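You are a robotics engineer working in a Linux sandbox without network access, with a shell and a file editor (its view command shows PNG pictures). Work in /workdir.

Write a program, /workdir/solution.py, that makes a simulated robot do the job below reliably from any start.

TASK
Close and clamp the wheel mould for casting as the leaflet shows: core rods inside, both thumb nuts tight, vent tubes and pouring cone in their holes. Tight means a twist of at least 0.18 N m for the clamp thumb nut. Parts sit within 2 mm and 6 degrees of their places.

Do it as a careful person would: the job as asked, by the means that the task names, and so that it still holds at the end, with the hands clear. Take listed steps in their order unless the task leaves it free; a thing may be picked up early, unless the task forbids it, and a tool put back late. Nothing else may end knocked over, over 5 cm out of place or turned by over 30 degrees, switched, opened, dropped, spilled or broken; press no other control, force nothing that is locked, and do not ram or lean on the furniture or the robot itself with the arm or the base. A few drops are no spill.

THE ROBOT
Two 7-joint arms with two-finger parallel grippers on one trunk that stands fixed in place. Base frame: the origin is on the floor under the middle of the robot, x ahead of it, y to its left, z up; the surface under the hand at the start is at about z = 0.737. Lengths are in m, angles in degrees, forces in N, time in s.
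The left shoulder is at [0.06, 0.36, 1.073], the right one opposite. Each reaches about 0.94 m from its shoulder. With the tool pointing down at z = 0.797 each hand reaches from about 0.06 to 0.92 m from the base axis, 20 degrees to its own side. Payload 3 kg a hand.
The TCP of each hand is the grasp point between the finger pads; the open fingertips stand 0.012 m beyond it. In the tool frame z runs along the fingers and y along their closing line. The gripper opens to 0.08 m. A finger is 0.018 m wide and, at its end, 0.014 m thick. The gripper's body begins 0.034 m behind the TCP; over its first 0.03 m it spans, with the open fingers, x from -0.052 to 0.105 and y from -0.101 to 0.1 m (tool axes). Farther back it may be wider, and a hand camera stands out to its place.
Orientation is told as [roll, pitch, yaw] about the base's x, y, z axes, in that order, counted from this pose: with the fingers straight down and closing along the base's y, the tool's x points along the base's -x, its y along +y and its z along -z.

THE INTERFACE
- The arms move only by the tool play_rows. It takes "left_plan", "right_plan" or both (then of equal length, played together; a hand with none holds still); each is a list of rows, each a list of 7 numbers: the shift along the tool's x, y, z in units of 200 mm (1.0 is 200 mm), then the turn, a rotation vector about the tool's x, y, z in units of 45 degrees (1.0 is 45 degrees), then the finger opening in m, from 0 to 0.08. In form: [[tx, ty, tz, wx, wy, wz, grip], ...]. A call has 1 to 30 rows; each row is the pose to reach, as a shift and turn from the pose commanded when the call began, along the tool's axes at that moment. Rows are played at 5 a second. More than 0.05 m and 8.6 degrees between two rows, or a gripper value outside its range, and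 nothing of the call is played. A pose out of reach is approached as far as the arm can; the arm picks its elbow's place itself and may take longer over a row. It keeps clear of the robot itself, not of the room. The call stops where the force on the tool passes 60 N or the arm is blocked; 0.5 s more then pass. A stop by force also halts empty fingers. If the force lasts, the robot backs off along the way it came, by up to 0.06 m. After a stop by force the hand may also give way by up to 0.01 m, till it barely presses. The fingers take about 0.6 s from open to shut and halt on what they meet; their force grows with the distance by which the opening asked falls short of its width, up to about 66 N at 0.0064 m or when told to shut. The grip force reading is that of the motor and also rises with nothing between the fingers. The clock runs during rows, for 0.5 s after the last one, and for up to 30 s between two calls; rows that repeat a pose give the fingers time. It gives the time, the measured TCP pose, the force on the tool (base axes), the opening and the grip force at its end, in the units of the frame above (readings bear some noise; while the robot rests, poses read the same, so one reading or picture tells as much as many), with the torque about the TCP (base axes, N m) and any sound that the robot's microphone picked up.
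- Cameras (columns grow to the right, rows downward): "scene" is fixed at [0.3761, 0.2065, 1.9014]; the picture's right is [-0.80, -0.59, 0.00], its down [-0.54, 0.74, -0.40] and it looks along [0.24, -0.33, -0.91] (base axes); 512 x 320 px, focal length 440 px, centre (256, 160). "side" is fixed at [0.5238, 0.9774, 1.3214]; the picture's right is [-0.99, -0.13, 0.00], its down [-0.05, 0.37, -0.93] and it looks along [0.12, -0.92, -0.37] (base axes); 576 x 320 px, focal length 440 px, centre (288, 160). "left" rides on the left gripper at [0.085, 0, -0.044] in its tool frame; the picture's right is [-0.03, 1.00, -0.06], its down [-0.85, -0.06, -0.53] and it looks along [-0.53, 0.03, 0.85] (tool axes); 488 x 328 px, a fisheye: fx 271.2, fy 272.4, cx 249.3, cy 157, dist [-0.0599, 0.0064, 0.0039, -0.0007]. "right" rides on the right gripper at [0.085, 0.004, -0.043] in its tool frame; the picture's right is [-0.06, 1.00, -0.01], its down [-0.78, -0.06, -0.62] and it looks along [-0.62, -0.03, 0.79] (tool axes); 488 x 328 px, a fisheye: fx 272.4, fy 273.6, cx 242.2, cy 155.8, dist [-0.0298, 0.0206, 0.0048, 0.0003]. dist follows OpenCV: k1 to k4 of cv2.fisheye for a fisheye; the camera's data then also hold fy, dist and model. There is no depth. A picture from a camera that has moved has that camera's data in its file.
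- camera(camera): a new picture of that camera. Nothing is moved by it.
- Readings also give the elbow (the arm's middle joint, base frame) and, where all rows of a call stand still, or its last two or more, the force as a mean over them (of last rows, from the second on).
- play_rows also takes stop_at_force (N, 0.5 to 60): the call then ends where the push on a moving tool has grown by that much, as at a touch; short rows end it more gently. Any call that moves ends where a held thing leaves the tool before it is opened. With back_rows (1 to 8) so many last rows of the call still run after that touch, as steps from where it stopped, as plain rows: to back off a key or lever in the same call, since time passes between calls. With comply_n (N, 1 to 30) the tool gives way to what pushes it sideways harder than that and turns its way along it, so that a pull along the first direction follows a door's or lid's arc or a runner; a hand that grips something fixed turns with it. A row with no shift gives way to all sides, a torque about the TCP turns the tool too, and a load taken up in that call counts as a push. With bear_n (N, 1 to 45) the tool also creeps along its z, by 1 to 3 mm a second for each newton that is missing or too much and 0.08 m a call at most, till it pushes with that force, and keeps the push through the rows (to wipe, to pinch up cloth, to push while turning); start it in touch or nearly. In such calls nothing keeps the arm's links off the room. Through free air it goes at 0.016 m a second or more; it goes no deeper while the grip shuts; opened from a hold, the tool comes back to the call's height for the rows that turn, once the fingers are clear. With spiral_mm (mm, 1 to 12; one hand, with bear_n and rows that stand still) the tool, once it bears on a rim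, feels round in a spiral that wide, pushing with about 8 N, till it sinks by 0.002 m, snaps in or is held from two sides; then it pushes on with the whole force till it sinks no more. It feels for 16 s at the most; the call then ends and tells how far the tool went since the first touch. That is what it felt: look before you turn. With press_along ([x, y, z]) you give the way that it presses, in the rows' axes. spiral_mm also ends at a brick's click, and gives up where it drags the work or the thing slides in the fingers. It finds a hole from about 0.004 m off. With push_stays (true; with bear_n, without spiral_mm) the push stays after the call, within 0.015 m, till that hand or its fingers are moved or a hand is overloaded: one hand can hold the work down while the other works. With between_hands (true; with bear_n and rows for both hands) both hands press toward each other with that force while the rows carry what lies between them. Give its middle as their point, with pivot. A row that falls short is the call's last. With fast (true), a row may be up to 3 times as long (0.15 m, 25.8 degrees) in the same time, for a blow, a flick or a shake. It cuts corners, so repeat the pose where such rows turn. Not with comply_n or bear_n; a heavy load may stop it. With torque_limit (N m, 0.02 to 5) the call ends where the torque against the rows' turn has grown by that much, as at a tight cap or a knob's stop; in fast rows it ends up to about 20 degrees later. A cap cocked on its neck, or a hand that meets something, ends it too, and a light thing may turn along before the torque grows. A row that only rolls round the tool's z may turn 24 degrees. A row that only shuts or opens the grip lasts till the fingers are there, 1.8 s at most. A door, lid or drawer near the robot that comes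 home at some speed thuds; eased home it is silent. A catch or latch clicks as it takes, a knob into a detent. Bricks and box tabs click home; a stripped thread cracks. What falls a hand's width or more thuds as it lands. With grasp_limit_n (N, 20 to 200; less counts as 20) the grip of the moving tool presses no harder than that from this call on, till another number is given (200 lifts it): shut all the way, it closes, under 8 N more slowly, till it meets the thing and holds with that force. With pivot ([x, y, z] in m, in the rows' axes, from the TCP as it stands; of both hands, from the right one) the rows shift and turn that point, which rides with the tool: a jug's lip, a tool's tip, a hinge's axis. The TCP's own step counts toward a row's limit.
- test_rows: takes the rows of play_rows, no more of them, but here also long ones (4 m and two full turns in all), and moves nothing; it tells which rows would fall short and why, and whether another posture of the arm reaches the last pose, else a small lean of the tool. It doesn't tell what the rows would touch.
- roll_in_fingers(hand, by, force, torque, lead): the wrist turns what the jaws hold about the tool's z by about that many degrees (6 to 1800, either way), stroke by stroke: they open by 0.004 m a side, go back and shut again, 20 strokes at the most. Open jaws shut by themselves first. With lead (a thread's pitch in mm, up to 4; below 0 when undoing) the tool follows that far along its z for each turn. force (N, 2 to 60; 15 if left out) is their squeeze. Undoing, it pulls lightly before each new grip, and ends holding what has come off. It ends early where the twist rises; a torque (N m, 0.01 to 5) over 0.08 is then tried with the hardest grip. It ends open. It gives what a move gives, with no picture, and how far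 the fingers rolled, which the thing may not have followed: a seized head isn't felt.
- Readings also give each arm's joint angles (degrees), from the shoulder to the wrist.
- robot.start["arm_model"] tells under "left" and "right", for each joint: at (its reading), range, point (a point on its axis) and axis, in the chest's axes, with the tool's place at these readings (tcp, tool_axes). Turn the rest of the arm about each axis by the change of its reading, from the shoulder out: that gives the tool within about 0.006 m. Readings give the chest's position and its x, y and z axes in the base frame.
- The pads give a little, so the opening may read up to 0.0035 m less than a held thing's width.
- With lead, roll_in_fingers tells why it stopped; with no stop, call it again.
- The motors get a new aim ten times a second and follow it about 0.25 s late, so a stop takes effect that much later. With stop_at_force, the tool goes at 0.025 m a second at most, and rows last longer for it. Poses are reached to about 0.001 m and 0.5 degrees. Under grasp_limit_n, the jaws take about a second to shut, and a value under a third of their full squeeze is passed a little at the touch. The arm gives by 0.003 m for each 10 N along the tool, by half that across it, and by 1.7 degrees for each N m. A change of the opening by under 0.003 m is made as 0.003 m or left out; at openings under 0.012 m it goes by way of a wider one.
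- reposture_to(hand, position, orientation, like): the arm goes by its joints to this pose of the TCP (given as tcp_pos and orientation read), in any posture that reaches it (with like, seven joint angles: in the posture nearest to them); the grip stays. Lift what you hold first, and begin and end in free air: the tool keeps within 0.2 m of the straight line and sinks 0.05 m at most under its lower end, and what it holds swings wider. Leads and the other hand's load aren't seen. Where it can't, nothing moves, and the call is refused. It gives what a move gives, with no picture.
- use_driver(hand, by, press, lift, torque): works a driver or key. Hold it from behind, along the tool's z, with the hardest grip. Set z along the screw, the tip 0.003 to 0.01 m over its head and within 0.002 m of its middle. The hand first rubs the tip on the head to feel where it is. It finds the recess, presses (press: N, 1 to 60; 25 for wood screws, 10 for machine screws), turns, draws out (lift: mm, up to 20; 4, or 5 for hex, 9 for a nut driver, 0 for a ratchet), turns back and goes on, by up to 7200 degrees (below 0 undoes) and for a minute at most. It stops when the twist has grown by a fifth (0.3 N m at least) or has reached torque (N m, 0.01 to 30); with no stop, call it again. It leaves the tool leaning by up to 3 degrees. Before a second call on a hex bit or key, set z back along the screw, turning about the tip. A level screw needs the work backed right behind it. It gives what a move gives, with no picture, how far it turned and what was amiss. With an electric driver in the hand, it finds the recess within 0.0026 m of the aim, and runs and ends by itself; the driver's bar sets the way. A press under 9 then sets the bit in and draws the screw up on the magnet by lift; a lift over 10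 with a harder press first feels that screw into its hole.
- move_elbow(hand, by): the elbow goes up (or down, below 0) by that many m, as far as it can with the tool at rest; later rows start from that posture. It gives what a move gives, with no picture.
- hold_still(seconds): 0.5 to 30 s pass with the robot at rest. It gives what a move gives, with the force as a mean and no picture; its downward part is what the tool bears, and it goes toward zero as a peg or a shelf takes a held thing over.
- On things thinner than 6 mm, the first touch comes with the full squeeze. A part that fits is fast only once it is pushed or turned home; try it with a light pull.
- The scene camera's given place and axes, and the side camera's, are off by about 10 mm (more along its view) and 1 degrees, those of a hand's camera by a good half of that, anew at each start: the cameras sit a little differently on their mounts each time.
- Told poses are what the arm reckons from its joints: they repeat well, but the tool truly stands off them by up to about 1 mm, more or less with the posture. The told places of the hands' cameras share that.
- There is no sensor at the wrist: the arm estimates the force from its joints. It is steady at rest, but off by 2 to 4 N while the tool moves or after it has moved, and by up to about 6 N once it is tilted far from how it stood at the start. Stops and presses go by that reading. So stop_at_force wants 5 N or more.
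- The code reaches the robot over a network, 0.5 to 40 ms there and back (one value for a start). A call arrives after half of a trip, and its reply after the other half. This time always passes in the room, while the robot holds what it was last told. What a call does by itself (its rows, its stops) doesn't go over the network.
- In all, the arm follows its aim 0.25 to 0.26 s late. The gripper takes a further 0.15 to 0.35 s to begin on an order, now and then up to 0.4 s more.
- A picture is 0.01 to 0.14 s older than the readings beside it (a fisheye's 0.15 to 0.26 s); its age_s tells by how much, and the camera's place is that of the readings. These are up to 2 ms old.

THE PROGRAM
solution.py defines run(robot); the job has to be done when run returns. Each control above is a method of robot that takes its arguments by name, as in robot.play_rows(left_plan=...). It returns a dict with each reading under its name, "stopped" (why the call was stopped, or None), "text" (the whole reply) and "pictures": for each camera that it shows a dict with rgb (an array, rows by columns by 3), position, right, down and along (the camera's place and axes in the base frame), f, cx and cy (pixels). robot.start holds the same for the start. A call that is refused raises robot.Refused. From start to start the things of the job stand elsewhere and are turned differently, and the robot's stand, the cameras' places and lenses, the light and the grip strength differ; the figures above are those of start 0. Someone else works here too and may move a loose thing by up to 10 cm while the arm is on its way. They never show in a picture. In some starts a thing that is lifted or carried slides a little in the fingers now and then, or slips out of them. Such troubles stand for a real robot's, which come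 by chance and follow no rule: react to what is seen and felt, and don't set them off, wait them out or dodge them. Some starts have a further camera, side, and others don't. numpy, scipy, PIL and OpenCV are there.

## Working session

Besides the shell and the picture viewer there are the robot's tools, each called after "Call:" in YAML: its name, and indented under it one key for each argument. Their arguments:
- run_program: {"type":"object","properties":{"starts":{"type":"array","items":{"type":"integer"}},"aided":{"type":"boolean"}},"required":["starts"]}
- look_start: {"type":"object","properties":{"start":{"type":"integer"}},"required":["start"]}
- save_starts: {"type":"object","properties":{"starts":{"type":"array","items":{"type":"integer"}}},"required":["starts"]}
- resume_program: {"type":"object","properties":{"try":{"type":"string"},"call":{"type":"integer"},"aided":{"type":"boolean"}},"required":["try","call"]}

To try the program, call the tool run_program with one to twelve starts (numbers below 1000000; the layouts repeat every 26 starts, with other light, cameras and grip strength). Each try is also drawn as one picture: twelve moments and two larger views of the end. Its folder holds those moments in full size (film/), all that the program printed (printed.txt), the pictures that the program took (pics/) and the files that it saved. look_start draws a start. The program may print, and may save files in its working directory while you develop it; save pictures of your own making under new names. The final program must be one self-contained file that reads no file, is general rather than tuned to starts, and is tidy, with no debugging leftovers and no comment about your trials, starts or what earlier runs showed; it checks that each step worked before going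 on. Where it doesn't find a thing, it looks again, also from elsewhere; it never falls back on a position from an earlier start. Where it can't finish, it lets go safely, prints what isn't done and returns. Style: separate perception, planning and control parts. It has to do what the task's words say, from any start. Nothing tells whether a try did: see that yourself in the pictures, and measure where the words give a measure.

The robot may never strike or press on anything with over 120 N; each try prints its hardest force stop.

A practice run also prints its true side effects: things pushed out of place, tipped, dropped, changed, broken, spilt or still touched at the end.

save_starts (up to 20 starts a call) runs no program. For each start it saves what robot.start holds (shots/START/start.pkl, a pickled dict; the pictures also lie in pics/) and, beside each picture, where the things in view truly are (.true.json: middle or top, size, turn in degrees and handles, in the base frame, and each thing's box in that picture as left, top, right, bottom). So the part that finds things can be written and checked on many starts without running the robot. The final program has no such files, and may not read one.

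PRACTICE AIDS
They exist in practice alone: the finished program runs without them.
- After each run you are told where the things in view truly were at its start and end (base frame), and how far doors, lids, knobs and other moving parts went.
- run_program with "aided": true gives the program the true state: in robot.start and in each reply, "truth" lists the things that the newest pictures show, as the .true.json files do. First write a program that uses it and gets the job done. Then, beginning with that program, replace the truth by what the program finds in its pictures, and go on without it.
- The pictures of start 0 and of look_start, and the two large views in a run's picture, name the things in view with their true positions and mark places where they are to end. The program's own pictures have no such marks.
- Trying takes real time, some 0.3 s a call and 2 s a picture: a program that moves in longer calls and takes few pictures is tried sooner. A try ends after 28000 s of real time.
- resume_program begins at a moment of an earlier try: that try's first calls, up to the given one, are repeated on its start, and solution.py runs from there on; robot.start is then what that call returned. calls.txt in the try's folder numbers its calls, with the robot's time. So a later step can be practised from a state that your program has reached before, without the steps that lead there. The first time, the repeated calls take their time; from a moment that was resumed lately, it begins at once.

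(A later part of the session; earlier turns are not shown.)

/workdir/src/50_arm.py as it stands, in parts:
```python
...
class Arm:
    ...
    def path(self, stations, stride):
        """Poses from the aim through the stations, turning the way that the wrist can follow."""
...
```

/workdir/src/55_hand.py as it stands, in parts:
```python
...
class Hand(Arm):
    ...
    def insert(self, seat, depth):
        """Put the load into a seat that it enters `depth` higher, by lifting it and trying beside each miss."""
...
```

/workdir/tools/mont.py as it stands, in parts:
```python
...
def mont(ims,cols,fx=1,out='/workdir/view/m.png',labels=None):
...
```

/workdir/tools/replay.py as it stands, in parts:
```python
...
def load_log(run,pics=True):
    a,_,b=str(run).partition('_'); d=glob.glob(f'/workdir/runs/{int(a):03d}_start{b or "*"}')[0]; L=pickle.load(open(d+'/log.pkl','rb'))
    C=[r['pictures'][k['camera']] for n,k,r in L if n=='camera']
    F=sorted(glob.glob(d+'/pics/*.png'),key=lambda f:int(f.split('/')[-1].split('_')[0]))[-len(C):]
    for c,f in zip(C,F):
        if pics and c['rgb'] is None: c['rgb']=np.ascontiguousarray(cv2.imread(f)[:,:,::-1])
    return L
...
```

```bash
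cd /workdir && cat src/50_arm.py src/55_hand.py
```

```text
# ======================================================================================================
# Control: moving an arm, and what a hand does with a part
# ======================================================================================================

class Arm:
    """One arm with its gripper and camera. Rows count from the aim, the pose that was last commanded."""

    ROW_SHIFT, ROW_TURN, ROWS_A_CALL = 0.035, 7.5, 30

    def __init__(self, robot, side, readings):
        self.robot, self.side, self.readings = robot, side, readings
        self.reach = Reach(robot.start, side)
        self.offset = np.zeros(3)
        self.aim, self.opening = self.pose, 0.08
        self.told_mounts = [inverse(self.pose) @ told_pose(robot.start["pictures"][side])]
        self.mount = Mount(self.told_mounts[0])

    def reading(self, name):
        return np.array(self.readings[f"{self.side}_{name}"], float)

    @property
    def pose(self):
        axes = Rotation.from_euler("xyz", self.reading("orientation"), degrees=True).as_matrix() @ FINGERS_DOWN
        return frame(axes, self.reading("tcp_pos") + self.offset)

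    @property
    def gap(self):
        return float(self.reading("finger_gap"))

    def call(self, control, **arguments):
        reply = getattr(self.robot, control)(**arguments)
        self.readings.update({name: value for name, value in reply.items() if name.startswith(("left_", "right_"))})
        return reply

    def play(self, poses, **options):
        """Play poses as the rows of one call. Tells whether they were played to the end."""
        steps = [inverse(self.aim) @ pose for pose in poses]
        rows = [[*(step[:3, 3] / 0.2), *(rotation_vector(step[:3, :3]) / 45), self.opening] for step in steps]
        reply = self.call("play_rows", **{f"{self.side}_plan": np.array(rows).tolist()}, **options)
        astray = np.linalg.norm((self.pose - poses[-1])[:3, 3]) > 0.008
        done = not (reply["stopped"] or astray or "out of reach" in reply["text"])
        self.aim = poses[-1] if done and "bear_n" not in options else self.pose
        return done

    def path(self, stations, stride):
        """Poses from the aim through the stations, turning the way that the wrist can follow."""
        poses, here = [], self.aim
        for there in stations:
            first, last = self.reach.angles(here), self.reach.angles(there)
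            way = there[:3, 3] - here[:3, 3]
            turn = np.linalg.norm((last - first)[:2]) + abs(last[2] - first[2])
            count = int(max(np.linalg.norm(way) / stride, turn / self.ROW_TURN)) + 1
            for share in np.linspace(0, 1, count + 1)[1:]:
                poses.append(frame(Reach.axes(first + share * (last - first)), here[:3, 3] + share * way))
            here = there
        return poses

    def move(self, *stations, stride=ROW_SHIFT, rest=0, **options):
        """Go through the stations. Tells whether the arm got there without being stopped."""
        poses = self.path(stations, stride) + [stations[-1]] * rest
        return all(self.play(poses[first:first + self.ROWS_A_CALL], **options)
                   for first in range(0, len(poses), self.ROWS_A_CALL))

    def travel(self, goal, level):
        """Go up to a level, across, and down to a goal."""
        level = max(level, min(goal[2, 3], self.aim[2, 3]))
        stations = [at_height(pose, max(level, pose[2, 3])) for pose in (self.aim, goal)]
        if not self.move(*stations, goal, rest=4):
            raise Setback(f"the {self.side} arm was stopped on its way")

    def settle(self, goal, point, off, askew):
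        """Trim the aim till the tool is less than `off` and `askew` from a goal, judged at a point of its load.

        The motors pass over very small steps, so each trim goes by way of a little detour upward. As each
        landing scatters, later trims are smaller.
        """
        for attempt in range(7):
            mend = goal @ inverse(self.pose)
            turn, shift = rotation_vector(mend[:3, :3]), (transform(mend, point) - point) * [1, 1, attempt == 0]
            turning = np.linalg.norm(turn * [0.4, 0.4, 1]) > askew
            if np.linalg.norm(shift * [1, 1, 0.15]) < off * (1 + 0.15 * attempt) and not turning:
                break
            gain = 1.0 if np.linalg.norm(shift) > 1.2 * MM else 0.7 / (1 + 0.3 * attempt)
            aim = shifted(turned(self.aim, gain * turn * turning, point), gain * shift)
            detour = shifted(turned(aim, 3 * UP * turning, point), 6 * MM * UP)
            self.play([detour, detour, shifted(aim, 3 * MM * UP), aim, aim])

    def descend(self, level, force=7.0, stride=1.3 * MM):
        """Go straight down to a level, or till something is touched. Tells whether the level was reached."""
        line = self.aim
        if self.move(at_height(line, level), stride=stride, stop_at_force=force):
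            return True
        self.aim = at_height(line, self.aim[2, 3])
        return False

    def rise(self, height, stride=0.01):
        """Go straight up into free air, where the measured pose shows where the aim is."""
        self.move(shifted(self.aim, height * UP), stride=stride, rest=2)
        miss = inverse(self.aim) @ self.pose
        if np.linalg.norm(miss[:3, 3]) > 1.5 * MM or np.linalg.norm(rotation_vector(miss[:3, :3])) > 0.9:
            self.aim = self.pose

    def set_opening(self, opening, **options):
        self.opening = float(np.clip(opening, 0, 0.08))
        self.play([self.aim] * 3, **options)

    def look(self):
        """A picture of the hand's camera. The tool's and the camera's readings are averaged, as both are noisy."""
        picture = self.robot.camera(camera=self.side)["pictures"][self.side]
        camera = shifted(told_pose(picture), self.offset)
        self.told_mounts.append(inverse(self.pose) @ camera)
        tool = camera @ inverse(np.mean(self.told_mounts, axis=0))
        return View(picture, self.mount, shifted(tool, (self.pose[:3, 3] - tool[:3, 3]) / 2), self.gap)


PECKS = 24


class Search:
    """Where a hole may lie against where it was seen. A camera judges less well along x, the way it looks."""

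    def __init__(self):
        self.places = grid(np.eye(4), 3 * MM, 3 * MM, 0.1 * MM)
        self.chance = (1 + ((self.places / [0.9 * MM, 0.55 * MM, 1]) ** 2).sum(2)) ** -3

    def best(self):
        return self.places.reshape(-1, 3)[cv2.GaussianBlur(self.chance, (0, 0), 2.2).argmax()]

    def missed(self, place):
        distance = np.linalg.norm((self.places - place)[..., :2], axis=2)
        self.chance *= 1 - 0.95 * np.exp(-(distance / (0.38 * MM)) ** 4)


def least_rise(idle, loaded):
    """How far the latest torque readings surely lie over the idle ones, given their noise."""
    return max(np.mean(loaded[-count:]) - np.mean(idle) - 0.1 * np.sqrt(1 / count + 1 / len(idle))
               for count in range(1, min(len(loaded), 12) + 1))


class Hand(Arm):
    """An arm that knows the scene and handles its parts. The load is told in the tool's frame."""

    THREAD_LEAD = 1.0 * MM / 360

    def __init__(self, robot, side, readings, scene):
        super().__init__(robot, side, readings)
        self.scene, self.load, self.grip = scene, None, None

    def level(self, *tools):
        """The height at which the hand and its load pass over everything."""
        points = np.vstack([HAND_CORNERS, 0.014 * UP] + ([self.load.skin()] if self.load else []))
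        return self.scene.top() + 0.012 - min((points @ tool[2, :3]).min() for tool in tools)

    def over(self, tool):
        return self.reach.nearest(at_height(tool, max(tool[2, 3], self.level(tool))))

    def go(self, tool):
        self.travel(tool, self.level(self.aim, tool))

    def view_from(self, tool):
        self.go(self.over(tool))
        return self.look()

    def park(self):
        place = transform(self.scene.mat.pose, (-0.28, 0.38 * self.reach.outward, 0.22))
        if np.linalg.norm(place - self.aim[:3, 3]) > 0.04:
            self.go(tool_pose(place, 0))

    def calibrate(self, bed):
        """Look at the bed from many sides, to learn how the camera sits."""
        views, inward = [], -self.reach.outward
        for ahead, aside, height, yaw, lean in ((30, 0, 160, 0, 0), (40, 0, 95, 0, 0), (60, 0, 105, 0, 25),
                                                (0, 0, 100, 0, -20), (0, -20, 95, -30, 0), (0, 30, 95, 90, 0),
                                                (-20, 10, 95, 155, 0)):
            place = bed.origin + np.array([ahead, aside * inward, height]) * MM
            views.append(self.view_from(tool_pose(place, yaw * inward, lean)))
            calibrate(bed, views, 30, (8, 6, 4, 3, 2, 2))
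        share = calibrate(bed, views, 0, (2, 2, 2))
        note(self.side, 'calibrated', round(share, 2), bed.origin / MM, bed.size / MM, err(bed))
        if share < 0.5:
            raise Setback(f"the {self.side} camera does not show the bed clearly")

    def measure_mould(self, tool):
        """Find the mould anew, as it slides easily, from over the pose in which the hand will work on it."""
        scene, views = self.scene, []
        for height in (0.03, 0.0):
            views.append(self.view_from(shifted(self.over(tool), height * UP)))
            share = fit(scene.mould, views, scene.things(), spread(5, 0.4, 0.02, 4), 14 if height else 0,
                        (8, 5, 3, 2, 2))
        for part in scene.mould:
            if not part.shape.round:
                fit([part], views, scene.things(), spread(0.3, 0.1, 0.02, 0.3), 0, (2, 2))
        note('  mould', round(share, 2), *[(p.shape.name[:4], err(p)) for p in scene.mould if not p.shape.round])
        if share < 0.4:
            raise Setback("the mould is not where it was")
        return views

    def locate(self, part, grip):
        """Look at a loose part from two places, side by side over it."""
        tool, things = self.over(part.pose @ grip.hold), self.scene.things()
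        views = [self.view_from(shifted(tool, aside * tool[:3, 1])) for aside in (0.045, -0.045)]
        share = fit([part], views, things, spread(3, 0.5, 0.05, 0.01 if part.shape.round else 3), 8)
        note('  located', round(share, 2), err(part))
        if share < 0.4:
            raise Setback(f"the {part.shape.name} is not where it was")
        return views

    def holds(self, part):
        return -4 * MM < self.gap - width_of(part) < 1.5 * MM and self.gap > 1.5 * MM

    def close_on(self, part, force):
        self.set_opening(0, grasp_limit_n=force)
        if not self.holds(part):
            raise Setback(f"the fingers missed the {part.shape.name}")

    def lower_onto(self, tool):
        if not self.descend(tool[2, 3], stride=4 * MM):
            raise Setback(f"the {self.side} hand touched something on its way down")

    def take(self, part, grip):
        """Grip a loose part and lift it."""
        views, things, self.grip = self.locate(part, grip), self.scene.things(), grip
        clear = (part.skin()[:, 2].max() + 0.022 - (part.pose @ grip.hold)[2, 3]) * UP
        doubt = spread(1, 0.3, 0.05, 0.01 if part.shape.round else 1)
        self.set_opening(grip.opening)
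        self.go(shifted(part.pose @ grip.hold, clear))
        views.append(self.look())
        fit([part], views, things, doubt, 0, (3, 2, 2))
        note('  hover', round(support([part], views[-1:], things), 2), err(part))
        if support([part], views[-1:], things) < 0.3:
            raise Setback(f"the {part.shape.name} is not where it was")
        tool = part.pose @ grip.hold
        self.settle(shifted(tool, clear), tool[:3, 3] + clear, 0.4 * MM, 0.4)
        self.lower_onto(tool)
        self.move(self.aim)
        fit([part], views + [self.look()], things, doubt, 0, (2, 2))
        self.close_on(part, 20 if part.shape in (PINK_HALF, BLUE_HALF) else 40)
        note('  gripped', err(part), round(self.gap / MM, 1), round(width_of(part) / MM, 1), self.reading('gripper_force'), self.reading('contact_force'))
        self.scene.loose.remove(part)
        self.load = part.at(inverse(self.pose) @ part.pose)
        if part.shape in (PINK_HALF, BLUE_HALF):
            self.load.squash = min(self.gap / width_of(part), 1.0)
        self.rise(0.02, 4 * MM)

    def check_load(self):
        """See that the load is still in the fingers, and how it lies in them."""
        load = self.load
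        if not self.holds(load):
            raise Setback(f"the {load.shape.name} slipped out of the fingers")
        view = self.look()
        things = self.scene.things()
        part = fit_held(load.at(view.tool @ load.pose), view, things)
        note('  in hand', round(support([part], [view], things), 2), (inverse(load.pose) @ inverse(view.tool) @ part.pose)[:3, 3] / MM, rotation_vector((inverse(load.pose) @ inverse(view.tool) @ part.pose)[:3, :3]), err(part), round(self.gap / MM, 1))
        load.pose = inverse(view.tool) @ part.pose

    def press(self, seat):
        """Lower the load toward its seat till it goes no farther. Tells how far over the seat it stands."""
        height = np.inf
        for force in (7.0, 10.0, 10.0, 10.0):
            self.descend((seat @ inverse(self.load.pose))[2, 3] - 0.01, force)
            before, height = height, (self.pose @ self.load.pose - seat)[2, 3]
            note('    down', (self.pose @ self.load.pose - seat)[:3, 3] / MM, self.reading('contact_force'))
            if before - height < 0.7 * MM or height < 0.7 * MM or self.load.shape is NUT:
                break
        return height

    def insert(self, seat, depth):
        """Put the load into a seat that it enters `depth` higher, by lifting it and trying beside each miss."""
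        search, shape = Search(), self.load.shape
        clear = (depth + (4 if shape.round else 3) * MM) * UP
        self.go(shifted(seat @ inverse(self.load.pose), clear + 0.012 * UP))
        for _ in range(PECKS):
            self.check_load()
            tool = seat @ inverse(self.load.pose)
            axes = rotation(self.reach.angles(tool)[2] * UP)
            above = shifted(tool, clear + axes @ search.best())
            self.move(shifted(above, 5 * MM * UP), above, stride=4 * MM, rest=1)
            self.settle(above, seat[:3, 3] + clear, 0.2 * MM, 0.6 if shape.round else 0.15)
            note('   peck', _, search.best()[:2] / MM, ((self.pose @ self.load.pose - seat)[:3, 3] @ axes)[:2] / MM, 'depth', round(depth / MM, 1))
            if self.press(seat) < (4.5 if shape.round else 2.2) * MM:
                return
            search.missed((self.pose @ self.load.pose - seat)[:3, 3] @ axes)
            self.move(at_height(self.aim, max(above[2, 3], self.aim[2, 3] + 3 * MM)), stride=4 * MM, rest=3)
        raise Setback(f"the {shape.name} would not go in")

    def let_go(self):
        """Open the fingers and lift the hand. Tells where the load was left."""
        load, self.load = self.load, None
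        part = load and Part(load.shape, self.pose @ load.pose, load.size)
        self.set_opening(self.grip.opening)
        self.rise(max(self.level(self.aim) - self.aim[2, 3], 0.01))
        self.opening, self.grip = 0.08, None
        return part

    def set_down(self, spot):
        self.go(shifted(spot @ inverse(self.load.pose), 0.015 * UP))
        self.check_load()
        self.move(shifted(spot @ inverse(self.load.pose), 0.008 * UP), rest=1)
        self.press(spot)
        self.scene.loose.append(self.let_go())

    def roll(self, by, lead=0.0, **options):
        """Turn the tool clockwise about its own axis, sinking by `lead` for each degree."""
        turns = np.linspace(0, by, int(abs(by) / 22) + 2)[1:]
        return self.play([self.aim @ upright(lead * turn * UP, turn) for turn in turns], **options)

    def screw(self, nut, turn):
        """Turn a free-running nut that lies between the fingers, stroke by stroke. The fingers end open."""
        while turn > 0:
            if self.opening:
                self.roll(self.reach.wrist_turn(self.aim) - 90)
                self.close_on(nut, 30)
            stroke = np.clip(self.reach.wrist_turn(self.aim) + 90, 0, turn)
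            free = self.roll(stroke, self.THREAD_LEAD, torque_limit=0.4)
            note('    stroke', round(stroke), free, self.reading('wrist_torque')[2], self.reading('contact_force'), true_of(nut)['foot_top_z'])
            self.set_opening(self.grip.opening)
            turn = turn - stroke if free else 0

    def straddle(self, part, grip):
        """Bring the open fingers round a part of the mould."""
        self.grip = grip
        self.set_opening(grip.opening)
        self.go(shifted(part.pose @ grip.hold, 0.025 * UP))
        self.lower_onto(part.pose @ grip.hold)

    def tighten(self, nut, twist):
        """Turn a nut in short strokes till it surely resists with a twist, and then by one stroke more."""
        idle, loaded, tight = [], [], 0
        for _ in range(24):
            idle.append(self.reading("wrist_torque")[2])
            self.close_on(nut, 200)
            for _ in range(3):
                self.roll(20, self.THREAD_LEAD / 2)
                loaded.append(self.reading("wrist_torque")[2])
                if loaded[-1] - np.mean(idle) > 2.5 * twist:
                    break
            note('    tight', np.array(idle[-2:]), np.array(loaded[-3:]), self.reading('gripper_force'), true_of(nut)['yaw'], true_of(nut)['foot_top_z'], true_of(self.scene.bed)['yaw'])
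            turn = 20 * (_ + 1)
            self.set_opening(self.grip.opening)
            idle.append(self.reading("wrist_torque")[2])
            tight += least_rise(idle, loaded) > twist
            if tight == 2:
                return
            self.roll(-turn)
        raise Setback("a thumb nut does not get tight")
```

```bash
cd /workdir && cat src/60_job.py dev/stub.py dev/wrap.py tools/lib.py tools/pics.py tools/ed.py; ls runs | tail -30
```

```text
# ======================================================================================================
# The job
# ======================================================================================================

# A step of the leaflet: the part, the part that takes it, the place of its foot there, and where it enters.
Step = namedtuple("Step", "shape host seat entry")
CLOSING = [Step(PINK_HALF, BED, BED_FLOOR * UP, FENCE_TOP),
           *[Step(ROD, PINK_HALF, sign * CORE + 2.8 * UP, HUB_HEIGHT) for sign in BOTH],
           Step(BLUE_HALF, PINK_HALF, HALF_HEIGHT * UP, 2.8 + ROD.height),
           Step(PLATE, BED, (BED_FLOOR + 2 * HALF_HEIGHT) * UP, STUD_TOP),
           *[Step(NUT, BED, sign * STUD + (STUD_TOP - 1) * UP, STUD_TOP) for sign in BOTH]]
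VENTING = [*[Step(TUBE, BLUE_HALF, sign * VENT + 7.5 * UP, HALF_HEIGHT + PLATE_HEIGHT) for sign in BOTH],
           Step(CONE, BLUE_HALF, 7.5 * UP, HALF_HEIGHT + PLATE_HEIGHT)]
TABLE_HEIGHT = 0.737
TIGHT = 0.18
ATTEMPTS = 6


class Job:
    def __init__(self, robot):
        self.robot, readings = robot, dict(robot.start)
        self.scene = Scene(Mat(upright((0.65, 0, TABLE_HEIGHT + 0.008)), 0.15, 0.35))
        self.hands = {side: Hand(robot, side, readings, self.scene) for side in ("left", "right")}
        self.reaches = {side: hand.reach for side, hand in self.hands.items()}

    def use(self, side):
        """One hand, with the other out of its way."""
        for hand in self.hands.values():
            if hand.side != side:
                hand.park()
        return self.hands[side]

    def find_work(self):
        """Find the mat and the bed, and calibrate both hands on the bed so that they agree there."""
        scene, pictures = self.scene, self.robot.start["pictures"]
        views = [View(pictures["scene"], Mount(told_pose(pictures["scene"])), np.eye(4))]
        views += [View(pictures[side], hand.mount, hand.pose, hand.gap) for side, hand in self.hands.items()]
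        scene.mat = find_mat(views, scene.mat.pose)
        first = self.use("left")
        view = first.view_from(tool_pose(transform(scene.mat.pose, (-0.07, 0, 0.18)), 0))
        scene.mould = [find_bed(view, scene.mat)]
        first.calibrate(scene.bed)
        scene.mat = scene.mat._replace(pose=at_height(scene.mat.pose, scene.bed.origin[2]))
        second, twin = self.use("right"), scene.bed.at(scene.bed.pose)
        second.calibrate(twin)
        second.offset = scene.bed.origin - twin.origin
        second.aim = shifted(second.aim, second.offset)

    def survey(self):
        """Look over the whole mat for the loose parts."""
        scene, views = self.scene, []
        for side, places in (("right", (-0.03, -0.17, -0.3)), ("left", (0.3, 0.17, 0.03))):
            hand = self.use(side)
            for aside in places:
                views.append(hand.view_from(scene.mat.pose @ tool_pose((-0.08, aside, 0.176), 0)))
        scene.mat = find_mat(views, scene.mat.pose) or scene.mat
        found = find_parts(views, scene)
        scene.fixtures = [part for part in found if part.shape in (RACK, STAND)]
        scene.loose = [part for part in found if part not in scene.fixtures]
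        note('survey', scene.mat.half_depth, scene.mat.half_length, *[(p.shape.name[-4:], err(p)) for p in scene.loose])

    def fetch(self, step):
        """Take a step's part in a grip that suits its seat. Tells the hand and the seat's pose."""
        scene = self.scene
        host = scene.fitted(step.host)[0]
        for _ in range(4):
            parts = [part for part in scene.loose if part.shape is step.shape]
            if not parts:
                raise Setback(f"the {step.shape.name} is not to be seen")
            plan, final = plan_step(parts, host.pose @ upright(step.seat * host.size), self.reaches, scene)
            note('=====', step.shape.name, plan.part.shape.name, final, plan.side, round(plan.cost, 1), *[self.reaches[plan.side].angles(p @ plan.grip.hold).round() for p in (plan.start, plan.goal)])
            hand, seat = self.use(plan.side), inverse(host.pose) @ plan.goal
            if final:
                hand.measure_mould(plan.goal @ plan.grip.hold)
            plan.part.pose = plan.start
            hand.take(plan.part, plan.grip)
            if final:
                return hand, host.pose @ seat
            hand.set_down(plan.goal)
        raise Setback(f"the {step.shape.name} cannot be taken")

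    def fit_part(self, step):
        """Put a part into its seat, and see that it is there."""
        scene = self.scene
        hand, seat = self.fetch(step)
        part = Part(step.shape, seat, scene.bed.size)
        hand.insert(seat, (step.entry - step.seat[2]) * part.size)
        if step.shape is NUT:
            hand.screw(part, 720)
            part.pose = at_height(seat, (hand.pose @ hand.load.pose)[2, 3])
        hand.let_go()
        scene.mould.append(part)
        views = [hand.view_from(hand.aim)]
        fit(scene.mould, views, scene.things(), spread(5, 0.1, 0.02, 4), 14, (8, 5, 3, 2, 2))
        seen = part.at(part.pose)
        share = fit([seen], views, scene.things(part), spread(0.5, 3, 0.3, 0.01 if step.shape.round else 0.5), 8)
        note('  result', round(share, 2), (seen.origin - part.origin) / MM, err(seen), 'true z', (true_of(part)['foot_top_z'][0] - true_of(scene.bed)['foot_top_z'][0]) / part.size)

    def run_down(self):
        """Run the nut that was put on last down to just over the plate."""
        scene = self.scene
        nut, plate = scene.mould[-1], scene.fitted(PLATE)[0]
        hand = self.use("left" if nut.origin[1] > scene.bed.origin[1] else "right")
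        nut.pose = upright(nut.origin, hand.reach.easy_yaw(nut.origin))
        grip = grip_on(nut, 0, MARGINS[0])
        for _ in range(3):
            views = hand.measure_mould(nut.pose @ grip.hold)
            stud = min((scene.bed.to_base(sign * STUD) for sign in BOTH), key=lambda foot: np.linalg.norm(foot - nut.origin))
            nut.pose = at_height(frame(nut.pose[:3, :3], stud), nut.origin[2])
            share = fit([nut], views, scene.things(), spread(FIXED, 3, FIXED, FIXED), 8)
            play = nut.origin[2] - plate.to_base(PLATE_HEIGHT * UP)[2]
            note('  nut over plate', round(share, 2), round(play / MM, 2), err(nut), true_of(nut)['foot_top_z'], true_of(plate)['foot_top_z'])
            if play < 1.3 * MM:
                return
            hand.straddle(nut, grip)
            hand.screw(nut, (play - 0.6 * MM) / hand.THREAD_LEAD)
            nut.pose = shifted(nut.pose, (0.6 * MM - play) * UP)
            hand.let_go()
        raise Setback("a thumb nut does not run down")

    def tighten(self, side):
        """Tighten the nut on one side, while the other hand holds the far end of the plate."""
        scene, worker = self.scene, self.hands[side]
        helper = self.use("left" if side == "right" else "right")
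        plate = scene.fitted(PLATE)[0]
        nut = max(scene.fitted(NUT), key=lambda part: part.origin[1] * worker.reach.outward)
        plate.pose = max(guises(PLATE, plate.pose), key=lambda pose: pose[:3, 0] @ (nut.origin - plate.origin))
        helper.measure_mould(tool_pose(plate.origin, bearing(plate.pose[:3, 0])))
        helper.straddle(plate, grip_on(plate, 30, 2 * MARGINS[0], -68))
        helper.close_on(plate, 40)
        nut.pose = upright(nut.origin, bearing(-plate.pose[:3, 0]) + 30)
        note('===== tighten', side, err(nut), round(helper.gap / MM, 1))
        worker.straddle(nut, grip_on(nut, 0, MARGINS[0]))
        worker.tighten(nut, TIGHT)
        worker.let_go()
        worker.park()
        helper.let_go()

    def free_hands(self):
        """Put down what a hand still holds, and lift the hands."""
        for side, hand in self.hands.items():
            if hand.load and hand.holds(hand.load):
                poses = [pose for spot in free_spots(hand.load, self.scene) for pose in guises(hand.load.shape, spot)]
                obstacles, hold = self.scene.obstacles(), inverse(hand.load.pose)
                hand.set_down(min(poses, key=lambda pose: pose_cost(hand.reach, pose @ hold, hand.grip.opening, obstacles, self.scene.floor)))
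            if hand.grip:
                hand.let_go()

    def persist(self, action, *arguments):
        """Do something. After a setback, look at everything again and start it anew."""
        for attempt in range(ATTEMPTS):
            try:
                if attempt:
                    self.free_hands()
                    self.survey()
                return action(*arguments)
            except Setback as setback:
                print(f"Setback: {setback}.")
                note('SETBACK', setback)
        raise Setback("too many setbacks")

    def run(self):
        self.find_work()
        self.survey()
        for step in CLOSING:
            self.persist(self.fit_part, step)
            if step.shape is NUT:
                self.persist(self.run_down)
        for side in ("right", "left", "right"):
            self.persist(self.tighten, side)
        for step in VENTING:
            self.persist(self.fit_part, step)


def run(robot):
    job = Job(robot)
    try:
        job.run()
    except Setback as setback:
        print(setback)
    job.free_hands()
    for hand in job.hands.values():
        hand.park()


def _true_parts(T, size, dz=0.0):
    return [Part(_SH[t['name']], upright(t['centre'][:2] + [t['foot_top_z'][0] + dz], t['yaw']), size) for t in T if t['name'] in _SH and t['tilt'] < 10]
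def find_bed(view, mat):
    size = [t for t in TAP.truth if t['name'] == 'teal project board'][0]['size'][0] / 0.7 * MM
    return [p for p in _true_parts(TAP.truth, size) if p.shape is BED][0]
def find_parts(views, scene):
    bed = scene.bed; s = bed.size; out = []
    dz = bed.origin[2] - [t for T in TAP.truths for t in T if t['name'] == 'clamp bed'][-1]['foot_top_z'][0]
    for T in TAP.truths[::-1][:6]:
        for p in _true_parts(T, s, dz):
            like = [q for q in out + scene.mould if q.shape is p.shape]
            if len(like) < (2 if p.shape in (NUT, ROD, TUBE) else 1) and all(np.linalg.norm((q.origin - p.origin)[:2]) > 0.006 for q in like): out.append(p)
    if scene.fixtures: return out + scene.fixtures
    fwd = bed.pose[:3, 1] * np.sign(bed.pose[0, 1]); site = upright(bed.origin, bearing(fwd))
    return out + [Part(RACK, site @ upright(np.array([110, 180, 0]) * s, 90), s), Part(STAND, site @ upright(np.array([110, -150, 0]) * s), s)]
ATTEMPTS = 3
PECKS = 10


import pickle as _pk, time as _tm, traceback as _tb
np.set_printoptions(precision=2, suppress=True, linewidth=250)
_NOTES = open('notes.txt', 'w')
class Tap:
    """Development only: records every call."""
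    def __init__(s, robot):
        if 'left' not in robot.start['pictures']:
            for c in ('left', 'right', 'scene'):
                r = robot.camera(camera=c); robot.start['pictures'].update(r['pictures'])
            robot.start['truth'] = r.get('truth')
        s.r = robot; s.start = robot.start; s.Refused = robot.Refused; s.log = [('start', {}, robot.start)]; s.truth = robot.start.get('truth'); s.truths = [s.truth]
    def __getattr__(s, n):
        def f(**kw):
            r = getattr(s.r, n)(**kw); s.log.append((n, kw, r))
            if r.get('truth'):
                s.truth = r['truth']
                if n == 'camera': s.truths.append(s.truth)
            odd = [l for l in r['text'].split('\n') if not l.startswith(('left_', 'right_', 'chest', 'clock', 'taken', 'stops so far', 'hardest', 'left joints', 'right joints'))]
            if odd and ('as much as was asked' not in odd[0] or len(odd) > 1): print(f'   [{len(s.log) - 1}] ! {n}', ' | '.join(odd).replace('the commanded pose is now the measured one', '').replace('(the readings are from after the stop)', '')[:330], file=_NOTES, flush=True)
            return r
        return f
_SH = {'clamp bed': BED, 'pink mould half': PINK_HALF, 'blue mould half': BLUE_HALF, 'pressure plate': PLATE, 'clamp thumb nut': NUT, 'pouring cone': CONE, 'brass core rod': ROD, 'vent tube': TUBE}
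def true_of(part):
    c = [t for t in TAP.truth or [] if _SH.get(t['name']) is part.shape]
    return min(c, key=lambda t: np.linalg.norm(t['centre'] - part.middle), default=dict(centre=part.middle, yaw=0, tilt=0, foot_top_z=[0, 0], none=1))
def err(part):
    t = true_of(part)
    if 'none' in t: return '@%.1f,%.1f,%.1f' % tuple(part.origin / MM)
    d = (part.middle - t['centre']) / MM
    return 'e%.1f,%.1f,%.1f' % (d[0], d[1], (part.skin()[:, 2].min() - t['foot_top_z'][0]) / MM) + ('' if part.shape.round else ',y%.1f' % wrapped(bearing(part.pose[:3, 0]) - t['yaw'], 180)) + (f",t{t['tilt']}/{tilt_of(part.pose):.0f}" if t['tilt'] else '')
def note(*a):
    print(f"[{len(TAP.log) - 1} t={[r['clock'] for _, _, r in TAP.log if 'clock' in r][-1]:.0f}]", *[' '.join(map(str, x)) if isinstance(x, tuple) else round(x, 3) if isinstance(x, float) else x for x in a], file=_NOTES, flush=True)
_run = run
def run(robot):
    global TAP
    TAP = Tap(robot); t = _tm.process_time()
    try:
        _run(TAP)
    except Exception:
        print(_tb.format_exc()); raise
    finally:
        if type(robot).__name__ != 'Replay':
            for n, k, r in TAP.log:
                if n == 'camera': r['pictures'][k['camera']]['rgb'] = None
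            _pk.dump(TAP.log, open('log.pkl', 'wb'))
        print('cpu', round(_tm.process_time() - t))
import os; os.environ.setdefault('OPENBLAS_NUM_THREADS','1')
import sys,glob,pickle,time
sys.path.insert(0,'/workdir/tools')
from mont import mont
for _f in sorted(glob.glob('/workdir/src/*.py')): exec(compile(open(_f).read(),_f,'exec'))
np.set_printoptions(precision=2,suppress=True,linewidth=170)
SH={'clamp bed':BED,'pink mould half':PINK_HALF,'blue mould half':BLUE_HALF,'pressure plate':PLATE,'clamp thumb nut':NUT,'pouring cone':CONE,'brass core rod':ROD,'vent tube':TUBE}
def true_parts(T):
    s=[t for t in T if t['name']=='teal project board'][0]['size'][0]/0.7*MM
    return [Part(SH[t['name']],upright(t['centre'][:2]+[t['foot_top_z'][0]],t['yaw']),s) for t in T if t['name'] in SH]
def draw(view,parts,others=None,fx=3,crop=None,flip=True):
    im=cv2.resize(view.image.clip(0,255).astype('u1'),None,fx=fx,fy=fx,interpolation=cv2.INTER_CUBIC); P=[]
    for p in parts:
        for o in outlines([p],[view],parts if others is None else others):
            off,cl=o.trace(2*o.slack); off=off/o.slack; P.append(o.pixels)
            for a,g in zip(o.pixels,(abs(off)<1)&(cl>.15)): cv2.circle(im,tuple(np.int32((a*fx+(fx-1)/2)*16)),14,(255,255,0) if g else (255,0,255),-1,cv2.LINE_AA,4)
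    if crop:
        c=(view.project(parts[0].middle)*fx).astype(int); w,h=crop
        x=int(np.clip(c[0]-w//2,0,im.shape[1]-w)); y=int(np.clip(c[1]-h//2,0,im.shape[0]-h)); im=im[y:y+h,x:x+w]
    return im[::-1,::-1] if flip else im
def true_scene(T):
    parts=true_parts(T); bed=[p for p in parts if p.shape is BED][0]; s=bed.size
    fwd=bed.pose[:3,1]*np.sign(bed.pose[0,1]); site=upright(bed.origin,bearing(fwd))
    sc=Scene(Mat(site@upright((45*s,0,0)),155*s,350*s)); sc.mould=[bed]; sc.loose=[p for p in parts if p is not bed]
    sc.fixtures=[Part(RACK,site@upright(np.array([110,180,0])*s,90),s),Part(STAND,site@upright(np.array([110,-150,0])*s),s)]
    return sc
from replay import load_views, load_log, Replay, Done
def note(*a): pass
def load(run):
    """Calibrated views of an aided run, by call number; the bed; the log."""
    R,arms,V=load_views(run,Arm); f=f'/workdir/cache/{run}.pkl'; os.makedirs('/workdir/cache',exist_ok=True)
    if not os.path.exists(f):
        vs=list(V.values()); bed=[p for p in true_parts(vs[1].truth) if p.shape is BED][0]; beds={}
        for side,some in (('left',[v for v in vs if v.side=='left'][1:8]),('right',[v for v in vs if v.side=='right'][:7])):
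            bed=bed.at(bed.pose); beds[side]=bed
            for k in range(7): calibrate(bed,some[:k+1],30,(8,6,4,3,2,2))
            calibrate(bed,some,0,(2,2,2))
        pickle.dump(({s:a.mount.pose for s,a in arms.items()},beds['left'].origin-beds['right'].origin,beds['left'].pose,beds['left'].size),open(f,'wb'))
    mounts,off,pose,size=pickle.load(open(f,'rb'))
    for s,a in arms.items(): a.mount.pose=mounts[s]
    for v in V.values():
        if v.side=='right': v.tool=shifted(v.tool,off)
    return V,Part(BED,pose,size),R.L
def tparts(T,size): 
    out=[]
    for t in T:
        if t['name'] in SH:
            sh=SH[t['name']]; p=Part(sh,upright(t['centre'][:2]+[t['foot_top_z'][0]],t['yaw']),size); p.t=t; out.append(p)
    return out
"""pics.py RUN 'calls' cols fx [crop]  -- montage of the camera calls (rotated 180)"""
import sys,glob,pickle
sys.path.insert(0,'/workdir/tools')
from mont import mont
from replay import load_log; L=load_log(sys.argv[1])
cams=[i for i,(n,k,r) in enumerate(L) if n=='camera']
if len(sys.argv)==2: print(cams); sys.exit()
want=eval(sys.argv[2])
idx=[i for i in cams if i in want] if isinstance(want,range) else [max(c for c in cams if c<=w) for w in want]
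crop=eval(sys.argv[5]) if len(sys.argv)>5 else (0,328,0,576)
def im(i):
    c=L[i][1]['camera']; a=L[i][2]['pictures'][c]['rgb']
    return (a[::-1,::-1] if c in('left','right') else a)[crop[0]:crop[1],crop[2]:crop[3]]
mont([im(i) for i in idx],int(sys.argv[3]),float(sys.argv[4]),labels=[f"{i} {L[i][1]['camera']}" for i in idx])
def sub(p,*pairs):
    s=open(p).read()
    for a,b in zip(pairs[::2],pairs[1::2]):
        assert s.count(a)==1,(p,a,s.count(a)); s=s.replace(a,b)
    open(p,'w').write(s)
def cut(p,a,b,new):
    s=open(p).read(); i=s.index(a); j=s.index(b,i) if b else len(s); open(p,'w').write(s[:i]+new+s[j:])
003_start4
004_start4
005_start24
006_start24
007_start24
008_start24
009_start24
010_start24
011_start24
012_start24
013_start24
014_start24
015_start24
016_start24
017_start24
018_start24
019_start2
020_start2
020_start3
021_start2
021_start4
021_start6
021_start8
022_start6
023_start14
023_start19
023_start5
023_start9
```

```bash
cd /workdir && cat tools/replay.py tools/mont.py dev/ex11.py; for s in 5 9 14 19; do python3 tools/pics.py 23_$s; done; tail -30 runs/023_start19/notes.txt | cut -c1-260
```

```text
"""Replays a run's log through a program (no checks on the commands), for offline study."""
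import glob,pickle,cv2,numpy as np
class Done(BaseException): pass
def load_log(run,pics=True):
    a,_,b=str(run).partition('_'); d=glob.glob(f'/workdir/runs/{int(a):03d}_start{b or "*"}')[0]; L=pickle.load(open(d+'/log.pkl','rb'))
    C=[r['pictures'][k['camera']] for n,k,r in L if n=='camera']
    F=sorted(glob.glob(d+'/pics/*.png'),key=lambda f:int(f.split('/')[-1].split('_')[0]))[-len(C):]
    for c,f in zip(C,F):
        if pics and c['rgb'] is None: c['rgb']=np.ascontiguousarray(cv2.imread(f)[:,:,::-1])
    return L
class Replay:
    class Refused(Exception): pass
    def __init__(s,run,upto=10**9):
        s.L=load_log(run); s.start=s.L[0][2]; s.i=0; s.upto=upto
    def __getattr__(s,n):
        def f(**kw):
            s.i+=1
            if s.i>=len(s.L) or s.i>s.upto or s.L[s.i][0]!=n: raise Done(f'{s.i} {n}')
            return s.L[s.i][2]
        return f
def load_views(run,Arm):
    """All hand views of a run, by call number, with uncalibrated mounts."""
    R=Replay(run); rd=dict(R.start); arms={s:Arm(R,s,rd) for s in('left','right')}; V={}
    for i,(n,kw,r) in enumerate(R.L):
        if n=='camera':
            if kw['camera'] in arms: R.i=i-1; V[i]=arms[kw['camera']].look(); V[i].side=kw['camera']; V[i].truth=r.get('truth')
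        else: rd.update(r)
    return R,arms,V
import sys,pickle,cv2,numpy as np
def mont(ims,cols,fx=1,out='/workdir/view/m.png',labels=None):
    h=max(i.shape[0] for i in ims); w=max(i.shape[1] for i in ims)
    o=[]
    for k,i in enumerate(ims):
        if i.ndim==2: i=cv2.cvtColor(i,cv2.COLOR_GRAY2RGB)
        i=cv2.copyMakeBorder(np.ascontiguousarray(i),0,h-i.shape[0],0,w-i.shape[1],0)
        if fx!=1: i=cv2.resize(i,None,fx=fx,fy=fx,interpolation=cv2.INTER_CUBIC if fx>1 else cv2.INTER_AREA)
        if labels: cv2.putText(i,str(labels[k]),(4,14),0,0.45,(255,255,0),1)
        o.append(i)
    while len(o)%cols: o.append(o[0]*0)
    cv2.imwrite(out,np.vstack([np.hstack(o[i:i+cols]) for i in range(0,len(o),cols)])[:,:,::-1])
if __name__=='__main__':
    L=pickle.load(open(sys.argv[1]+'/log.pkl','rb'))
    idx=eval(sys.argv[2]); cols=int(sys.argv[3]); fx=float(sys.argv[4])
    crop=eval(sys.argv[5]) if len(sys.argv)>5 else (0,328,0,488)
    mont([L[i]['pic']['rgb'][::-1,::-1][crop[0]:crop[1],crop[2]:crop[3]] for i in idx],cols,fx,labels=[f"{i} {L[i]['tag']}" for i in idx])


def run(robot):
    job = Job(robot); sc = job.scene; job.find_work(); job.survey(); job.persist(job.fit_part, CLOSING[0])
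    rng = np.random.default_rng(int(sc.bed.origin[1] * 1e4) % 1000)
    for shape, share in ((TUBE, 0), (ROD, 1), (TUBE, rng.uniform(.3, .8)), (ROD, rng.uniform(0, .5)), (CONE, rng.uniform(0, .6)), (NUT, .9), (BLUE_HALF, rng.uniform(.2, .5))):
        try:
            goal = sc.bed.pose @ upright(np.array([24, 0, 62 if shape is BLUE_HALF else 40]) * sc.bed.size)
            plan, _ = plan_step([p for p in sc.loose if p.shape is shape], goal, job.reaches, sc)
            hand = job.use(plan.side); plan.part.pose = plan.start; hand.take(plan.part, plan.grip)
            if share:
                end = hand.over(shifted(hand.aim, share * ((plan.goal @ plan.grip.hold) - hand.aim)[:3, 3])); hand.go(end)
            if shape in (TUBE, ROD, CONE): hand.move(turned(hand.aim, 7 * heading(rng.uniform(0, 360)), hand.aim[:3, 3]), rest=1)
            hand.let_go()
        except Setback as e:
            print(e); hand.load = None; job.free_hands()
    job.survey(); print('end', len(TAP.log) - 1)
[3, 5, 7, 9, 11, 13, 15, 17, 20, 22, 24, 26, 28, 30, 32, 34, 36, 38, 41, 43, 45, 47, 49, 51, 53, 56, 60, 64, 77, 79, 81, 84, 88, 95, 97, 100, 104, 112, 114, 117, 122, 130, 132, 135, 139, 148, 150, 153, 158, 166, 168, 171, 176, 183, 185, 188, 193, 200, 202, 204, 207, 209, 211]
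[3, 5, 7, 9, 11, 13, 15, 17, 20, 22, 24, 26, 28, 30, 32, 34, 36, 38, 41, 43, 45, 47, 49, 51, 53, 56, 60, 64, 70, 72, 74, 77, 81, 88, 90, 93, 97, 105, 107, 110, 113, 121, 123, 126, 130, 139, 141, 144, 150, 158, 160, 163, 166, 173, 175, 178, 181, 188, 190, 192, 195, 197, 199]
[3, 5, 7, 9, 11, 13, 15, 17, 20, 22, 24, 26, 28, 30, 32, 34, 36, 38, 41, 43, 45, 48, 50, 52, 54, 57, 61, 65, 73, 76, 78, 81, 84, 91, 93, 96, 101, 109, 111, 114, 117, 125, 127, 130, 135, 144, 146, 149, 155, 163, 165, 168, 173, 181, 183, 186, 190, 198, 200, 202, 205, 207, 209]
[3, 5, 7, 9, 11, 13, 15, 17, 20, 22, 24, 26, 28, 30, 32, 34, 36, 38, 41, 43, 45, 47, 49, 51, 53, 56, 61, 63, 65, 68, 70, 72, 74, 76, 78, 80, 83, 86, 90, 98, 100, 102, 105, 108, 115, 117, 120, 124, 132, 134, 137, 141, 148, 150, 153, 156, 165, 167, 170, 175, 183, 185, 188, 192, 199, 201, 204, 208, 215, 217, 219, 222, 224, 226]
[80 t=141]   located 0.93 e0.3,-0.6,0.5,y0.0
[83 t=145]   hover 0.82 e0.3,-0.6,0.6,y-0.0
[87 t=150]   gripped e0.3,-0.7,0.7,y-0.0 50.4 51.9 17.6 [ 1.  -1.7 -0.2]
[90 t=157]   in hand 0.76 [-0.37  0.39  0.14] [-0.5   0.25  0.17] e0.3,-0.3,0.4,y0.2 50.4
[93 t=162]    peck 0 [0. 0.] [-0.18  0.08] depth 4.6
[94 t=165]     down [0.81 0.51 0.17] [ 2.8 -2.4  0. ]
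[98 t=170]   result 0.93 [ 0.33  0.12 -0.12] e0.3,-0.5,-0.0,y-0.2 true z 10.4
[102 t=178]   located 0.79 e-0.0,-0.6,0.8
[105 t=184]   hover 0.78 e0.0,-0.7,0.9
[109 t=189]   gripped e0.0,-0.7,0.9 3.8 4.7 47.5 [ 2.1 -0.6 -0.3]
[117 t=201]   located 0.96 e-0.2,-0.4,-0.3
[120 t=206]   hover 0.87 e-0.2,-0.4,-0.4
[125 t=212]   gripped e-0.1,-0.4,-0.4 4.6 5.6 47.8 [ 2.  -0.8  1.4]
[134 t=227]   located 0.94 e-0.6,-0.5,0.8
[137 t=232]   hover 0.93 e-0.6,-0.5,0.8
[142 t=238]   gripped e-0.6,-0.5,0.9 3.6 4.7 48.5 [ 0.3 -1.5 -0.3]
   [144] ! play_rows stopped in row 5 (left hand): the held thing left the tool; 
[150 t=251]   located 0.95 e0.2,-0.0,-0.0
[153 t=256]   hover 0.92 e0.3,0.0,-0.0
[157 t=260]   gripped e0.3,-0.0,-0.1 4.3 5.6 48.8 [ 2.2 -1.2 -0.7]
[167 t=281]   located 0.88 e0.1,0.3,0.5
[170 t=284]   hover 0.86 e0.0,0.3,0.6
[176 t=292]   gripped e0.0,-0.7,0.6 31.5 32.5 38.7 [-1.9  0.7  1.7]
[185 t=306]   located 0.95 e0.7,0.2,0.1
[188 t=310]   hover 0.92 e0.6,0.3,0.3
[193 t=316]   gripped e0.6,0.3,0.4 24.1 24.8 37.1 [-0.7 -0.3  2.7]
[201 t=330]   located 0.88 e-0.3,0.1,0.5,y-0.4
[204 t=333]   hover 0.94 e-0.3,0.2,0.6,y-0.4
[209 t=339]   gripped e-0.3,-0.8,0.5,y0.6 50.6 51.9 17.3 [-1.8 -0.8  0.5]
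[226 t=366] survey 0.148 0.334 half e0.0,0.0,0.1,y0.0,t9/0 late e0.0,0.0,0.1,y0.0  rod e0.0,0.0,0.1 tube e0.0,0.0,0.1  nut e0.0,0.0,0.1
```

```bash
cd /workdir && cat > dev/v1.py <<'E'
import sys; sys.path.insert(0,'tools')
from mont import mont
from replay import load_log
ims=[];lab=[]
for run,idx in (('23_5',[200,202,209]),('23_9',[188,190,197]),('23_14',[198,200,207]),('23_19',[215,217,224])):
    L=load_log(run)
    for i in idx:
        c=L[i][1]['camera']; ims.append(L[i][2]['pictures'][c]['rgb'][::-1,::-1]); lab.append(f'{run} {i}')
mont(ims,3,1,labels=lab)
E
python3 dev/v1.py
```

```text
(no output)
```

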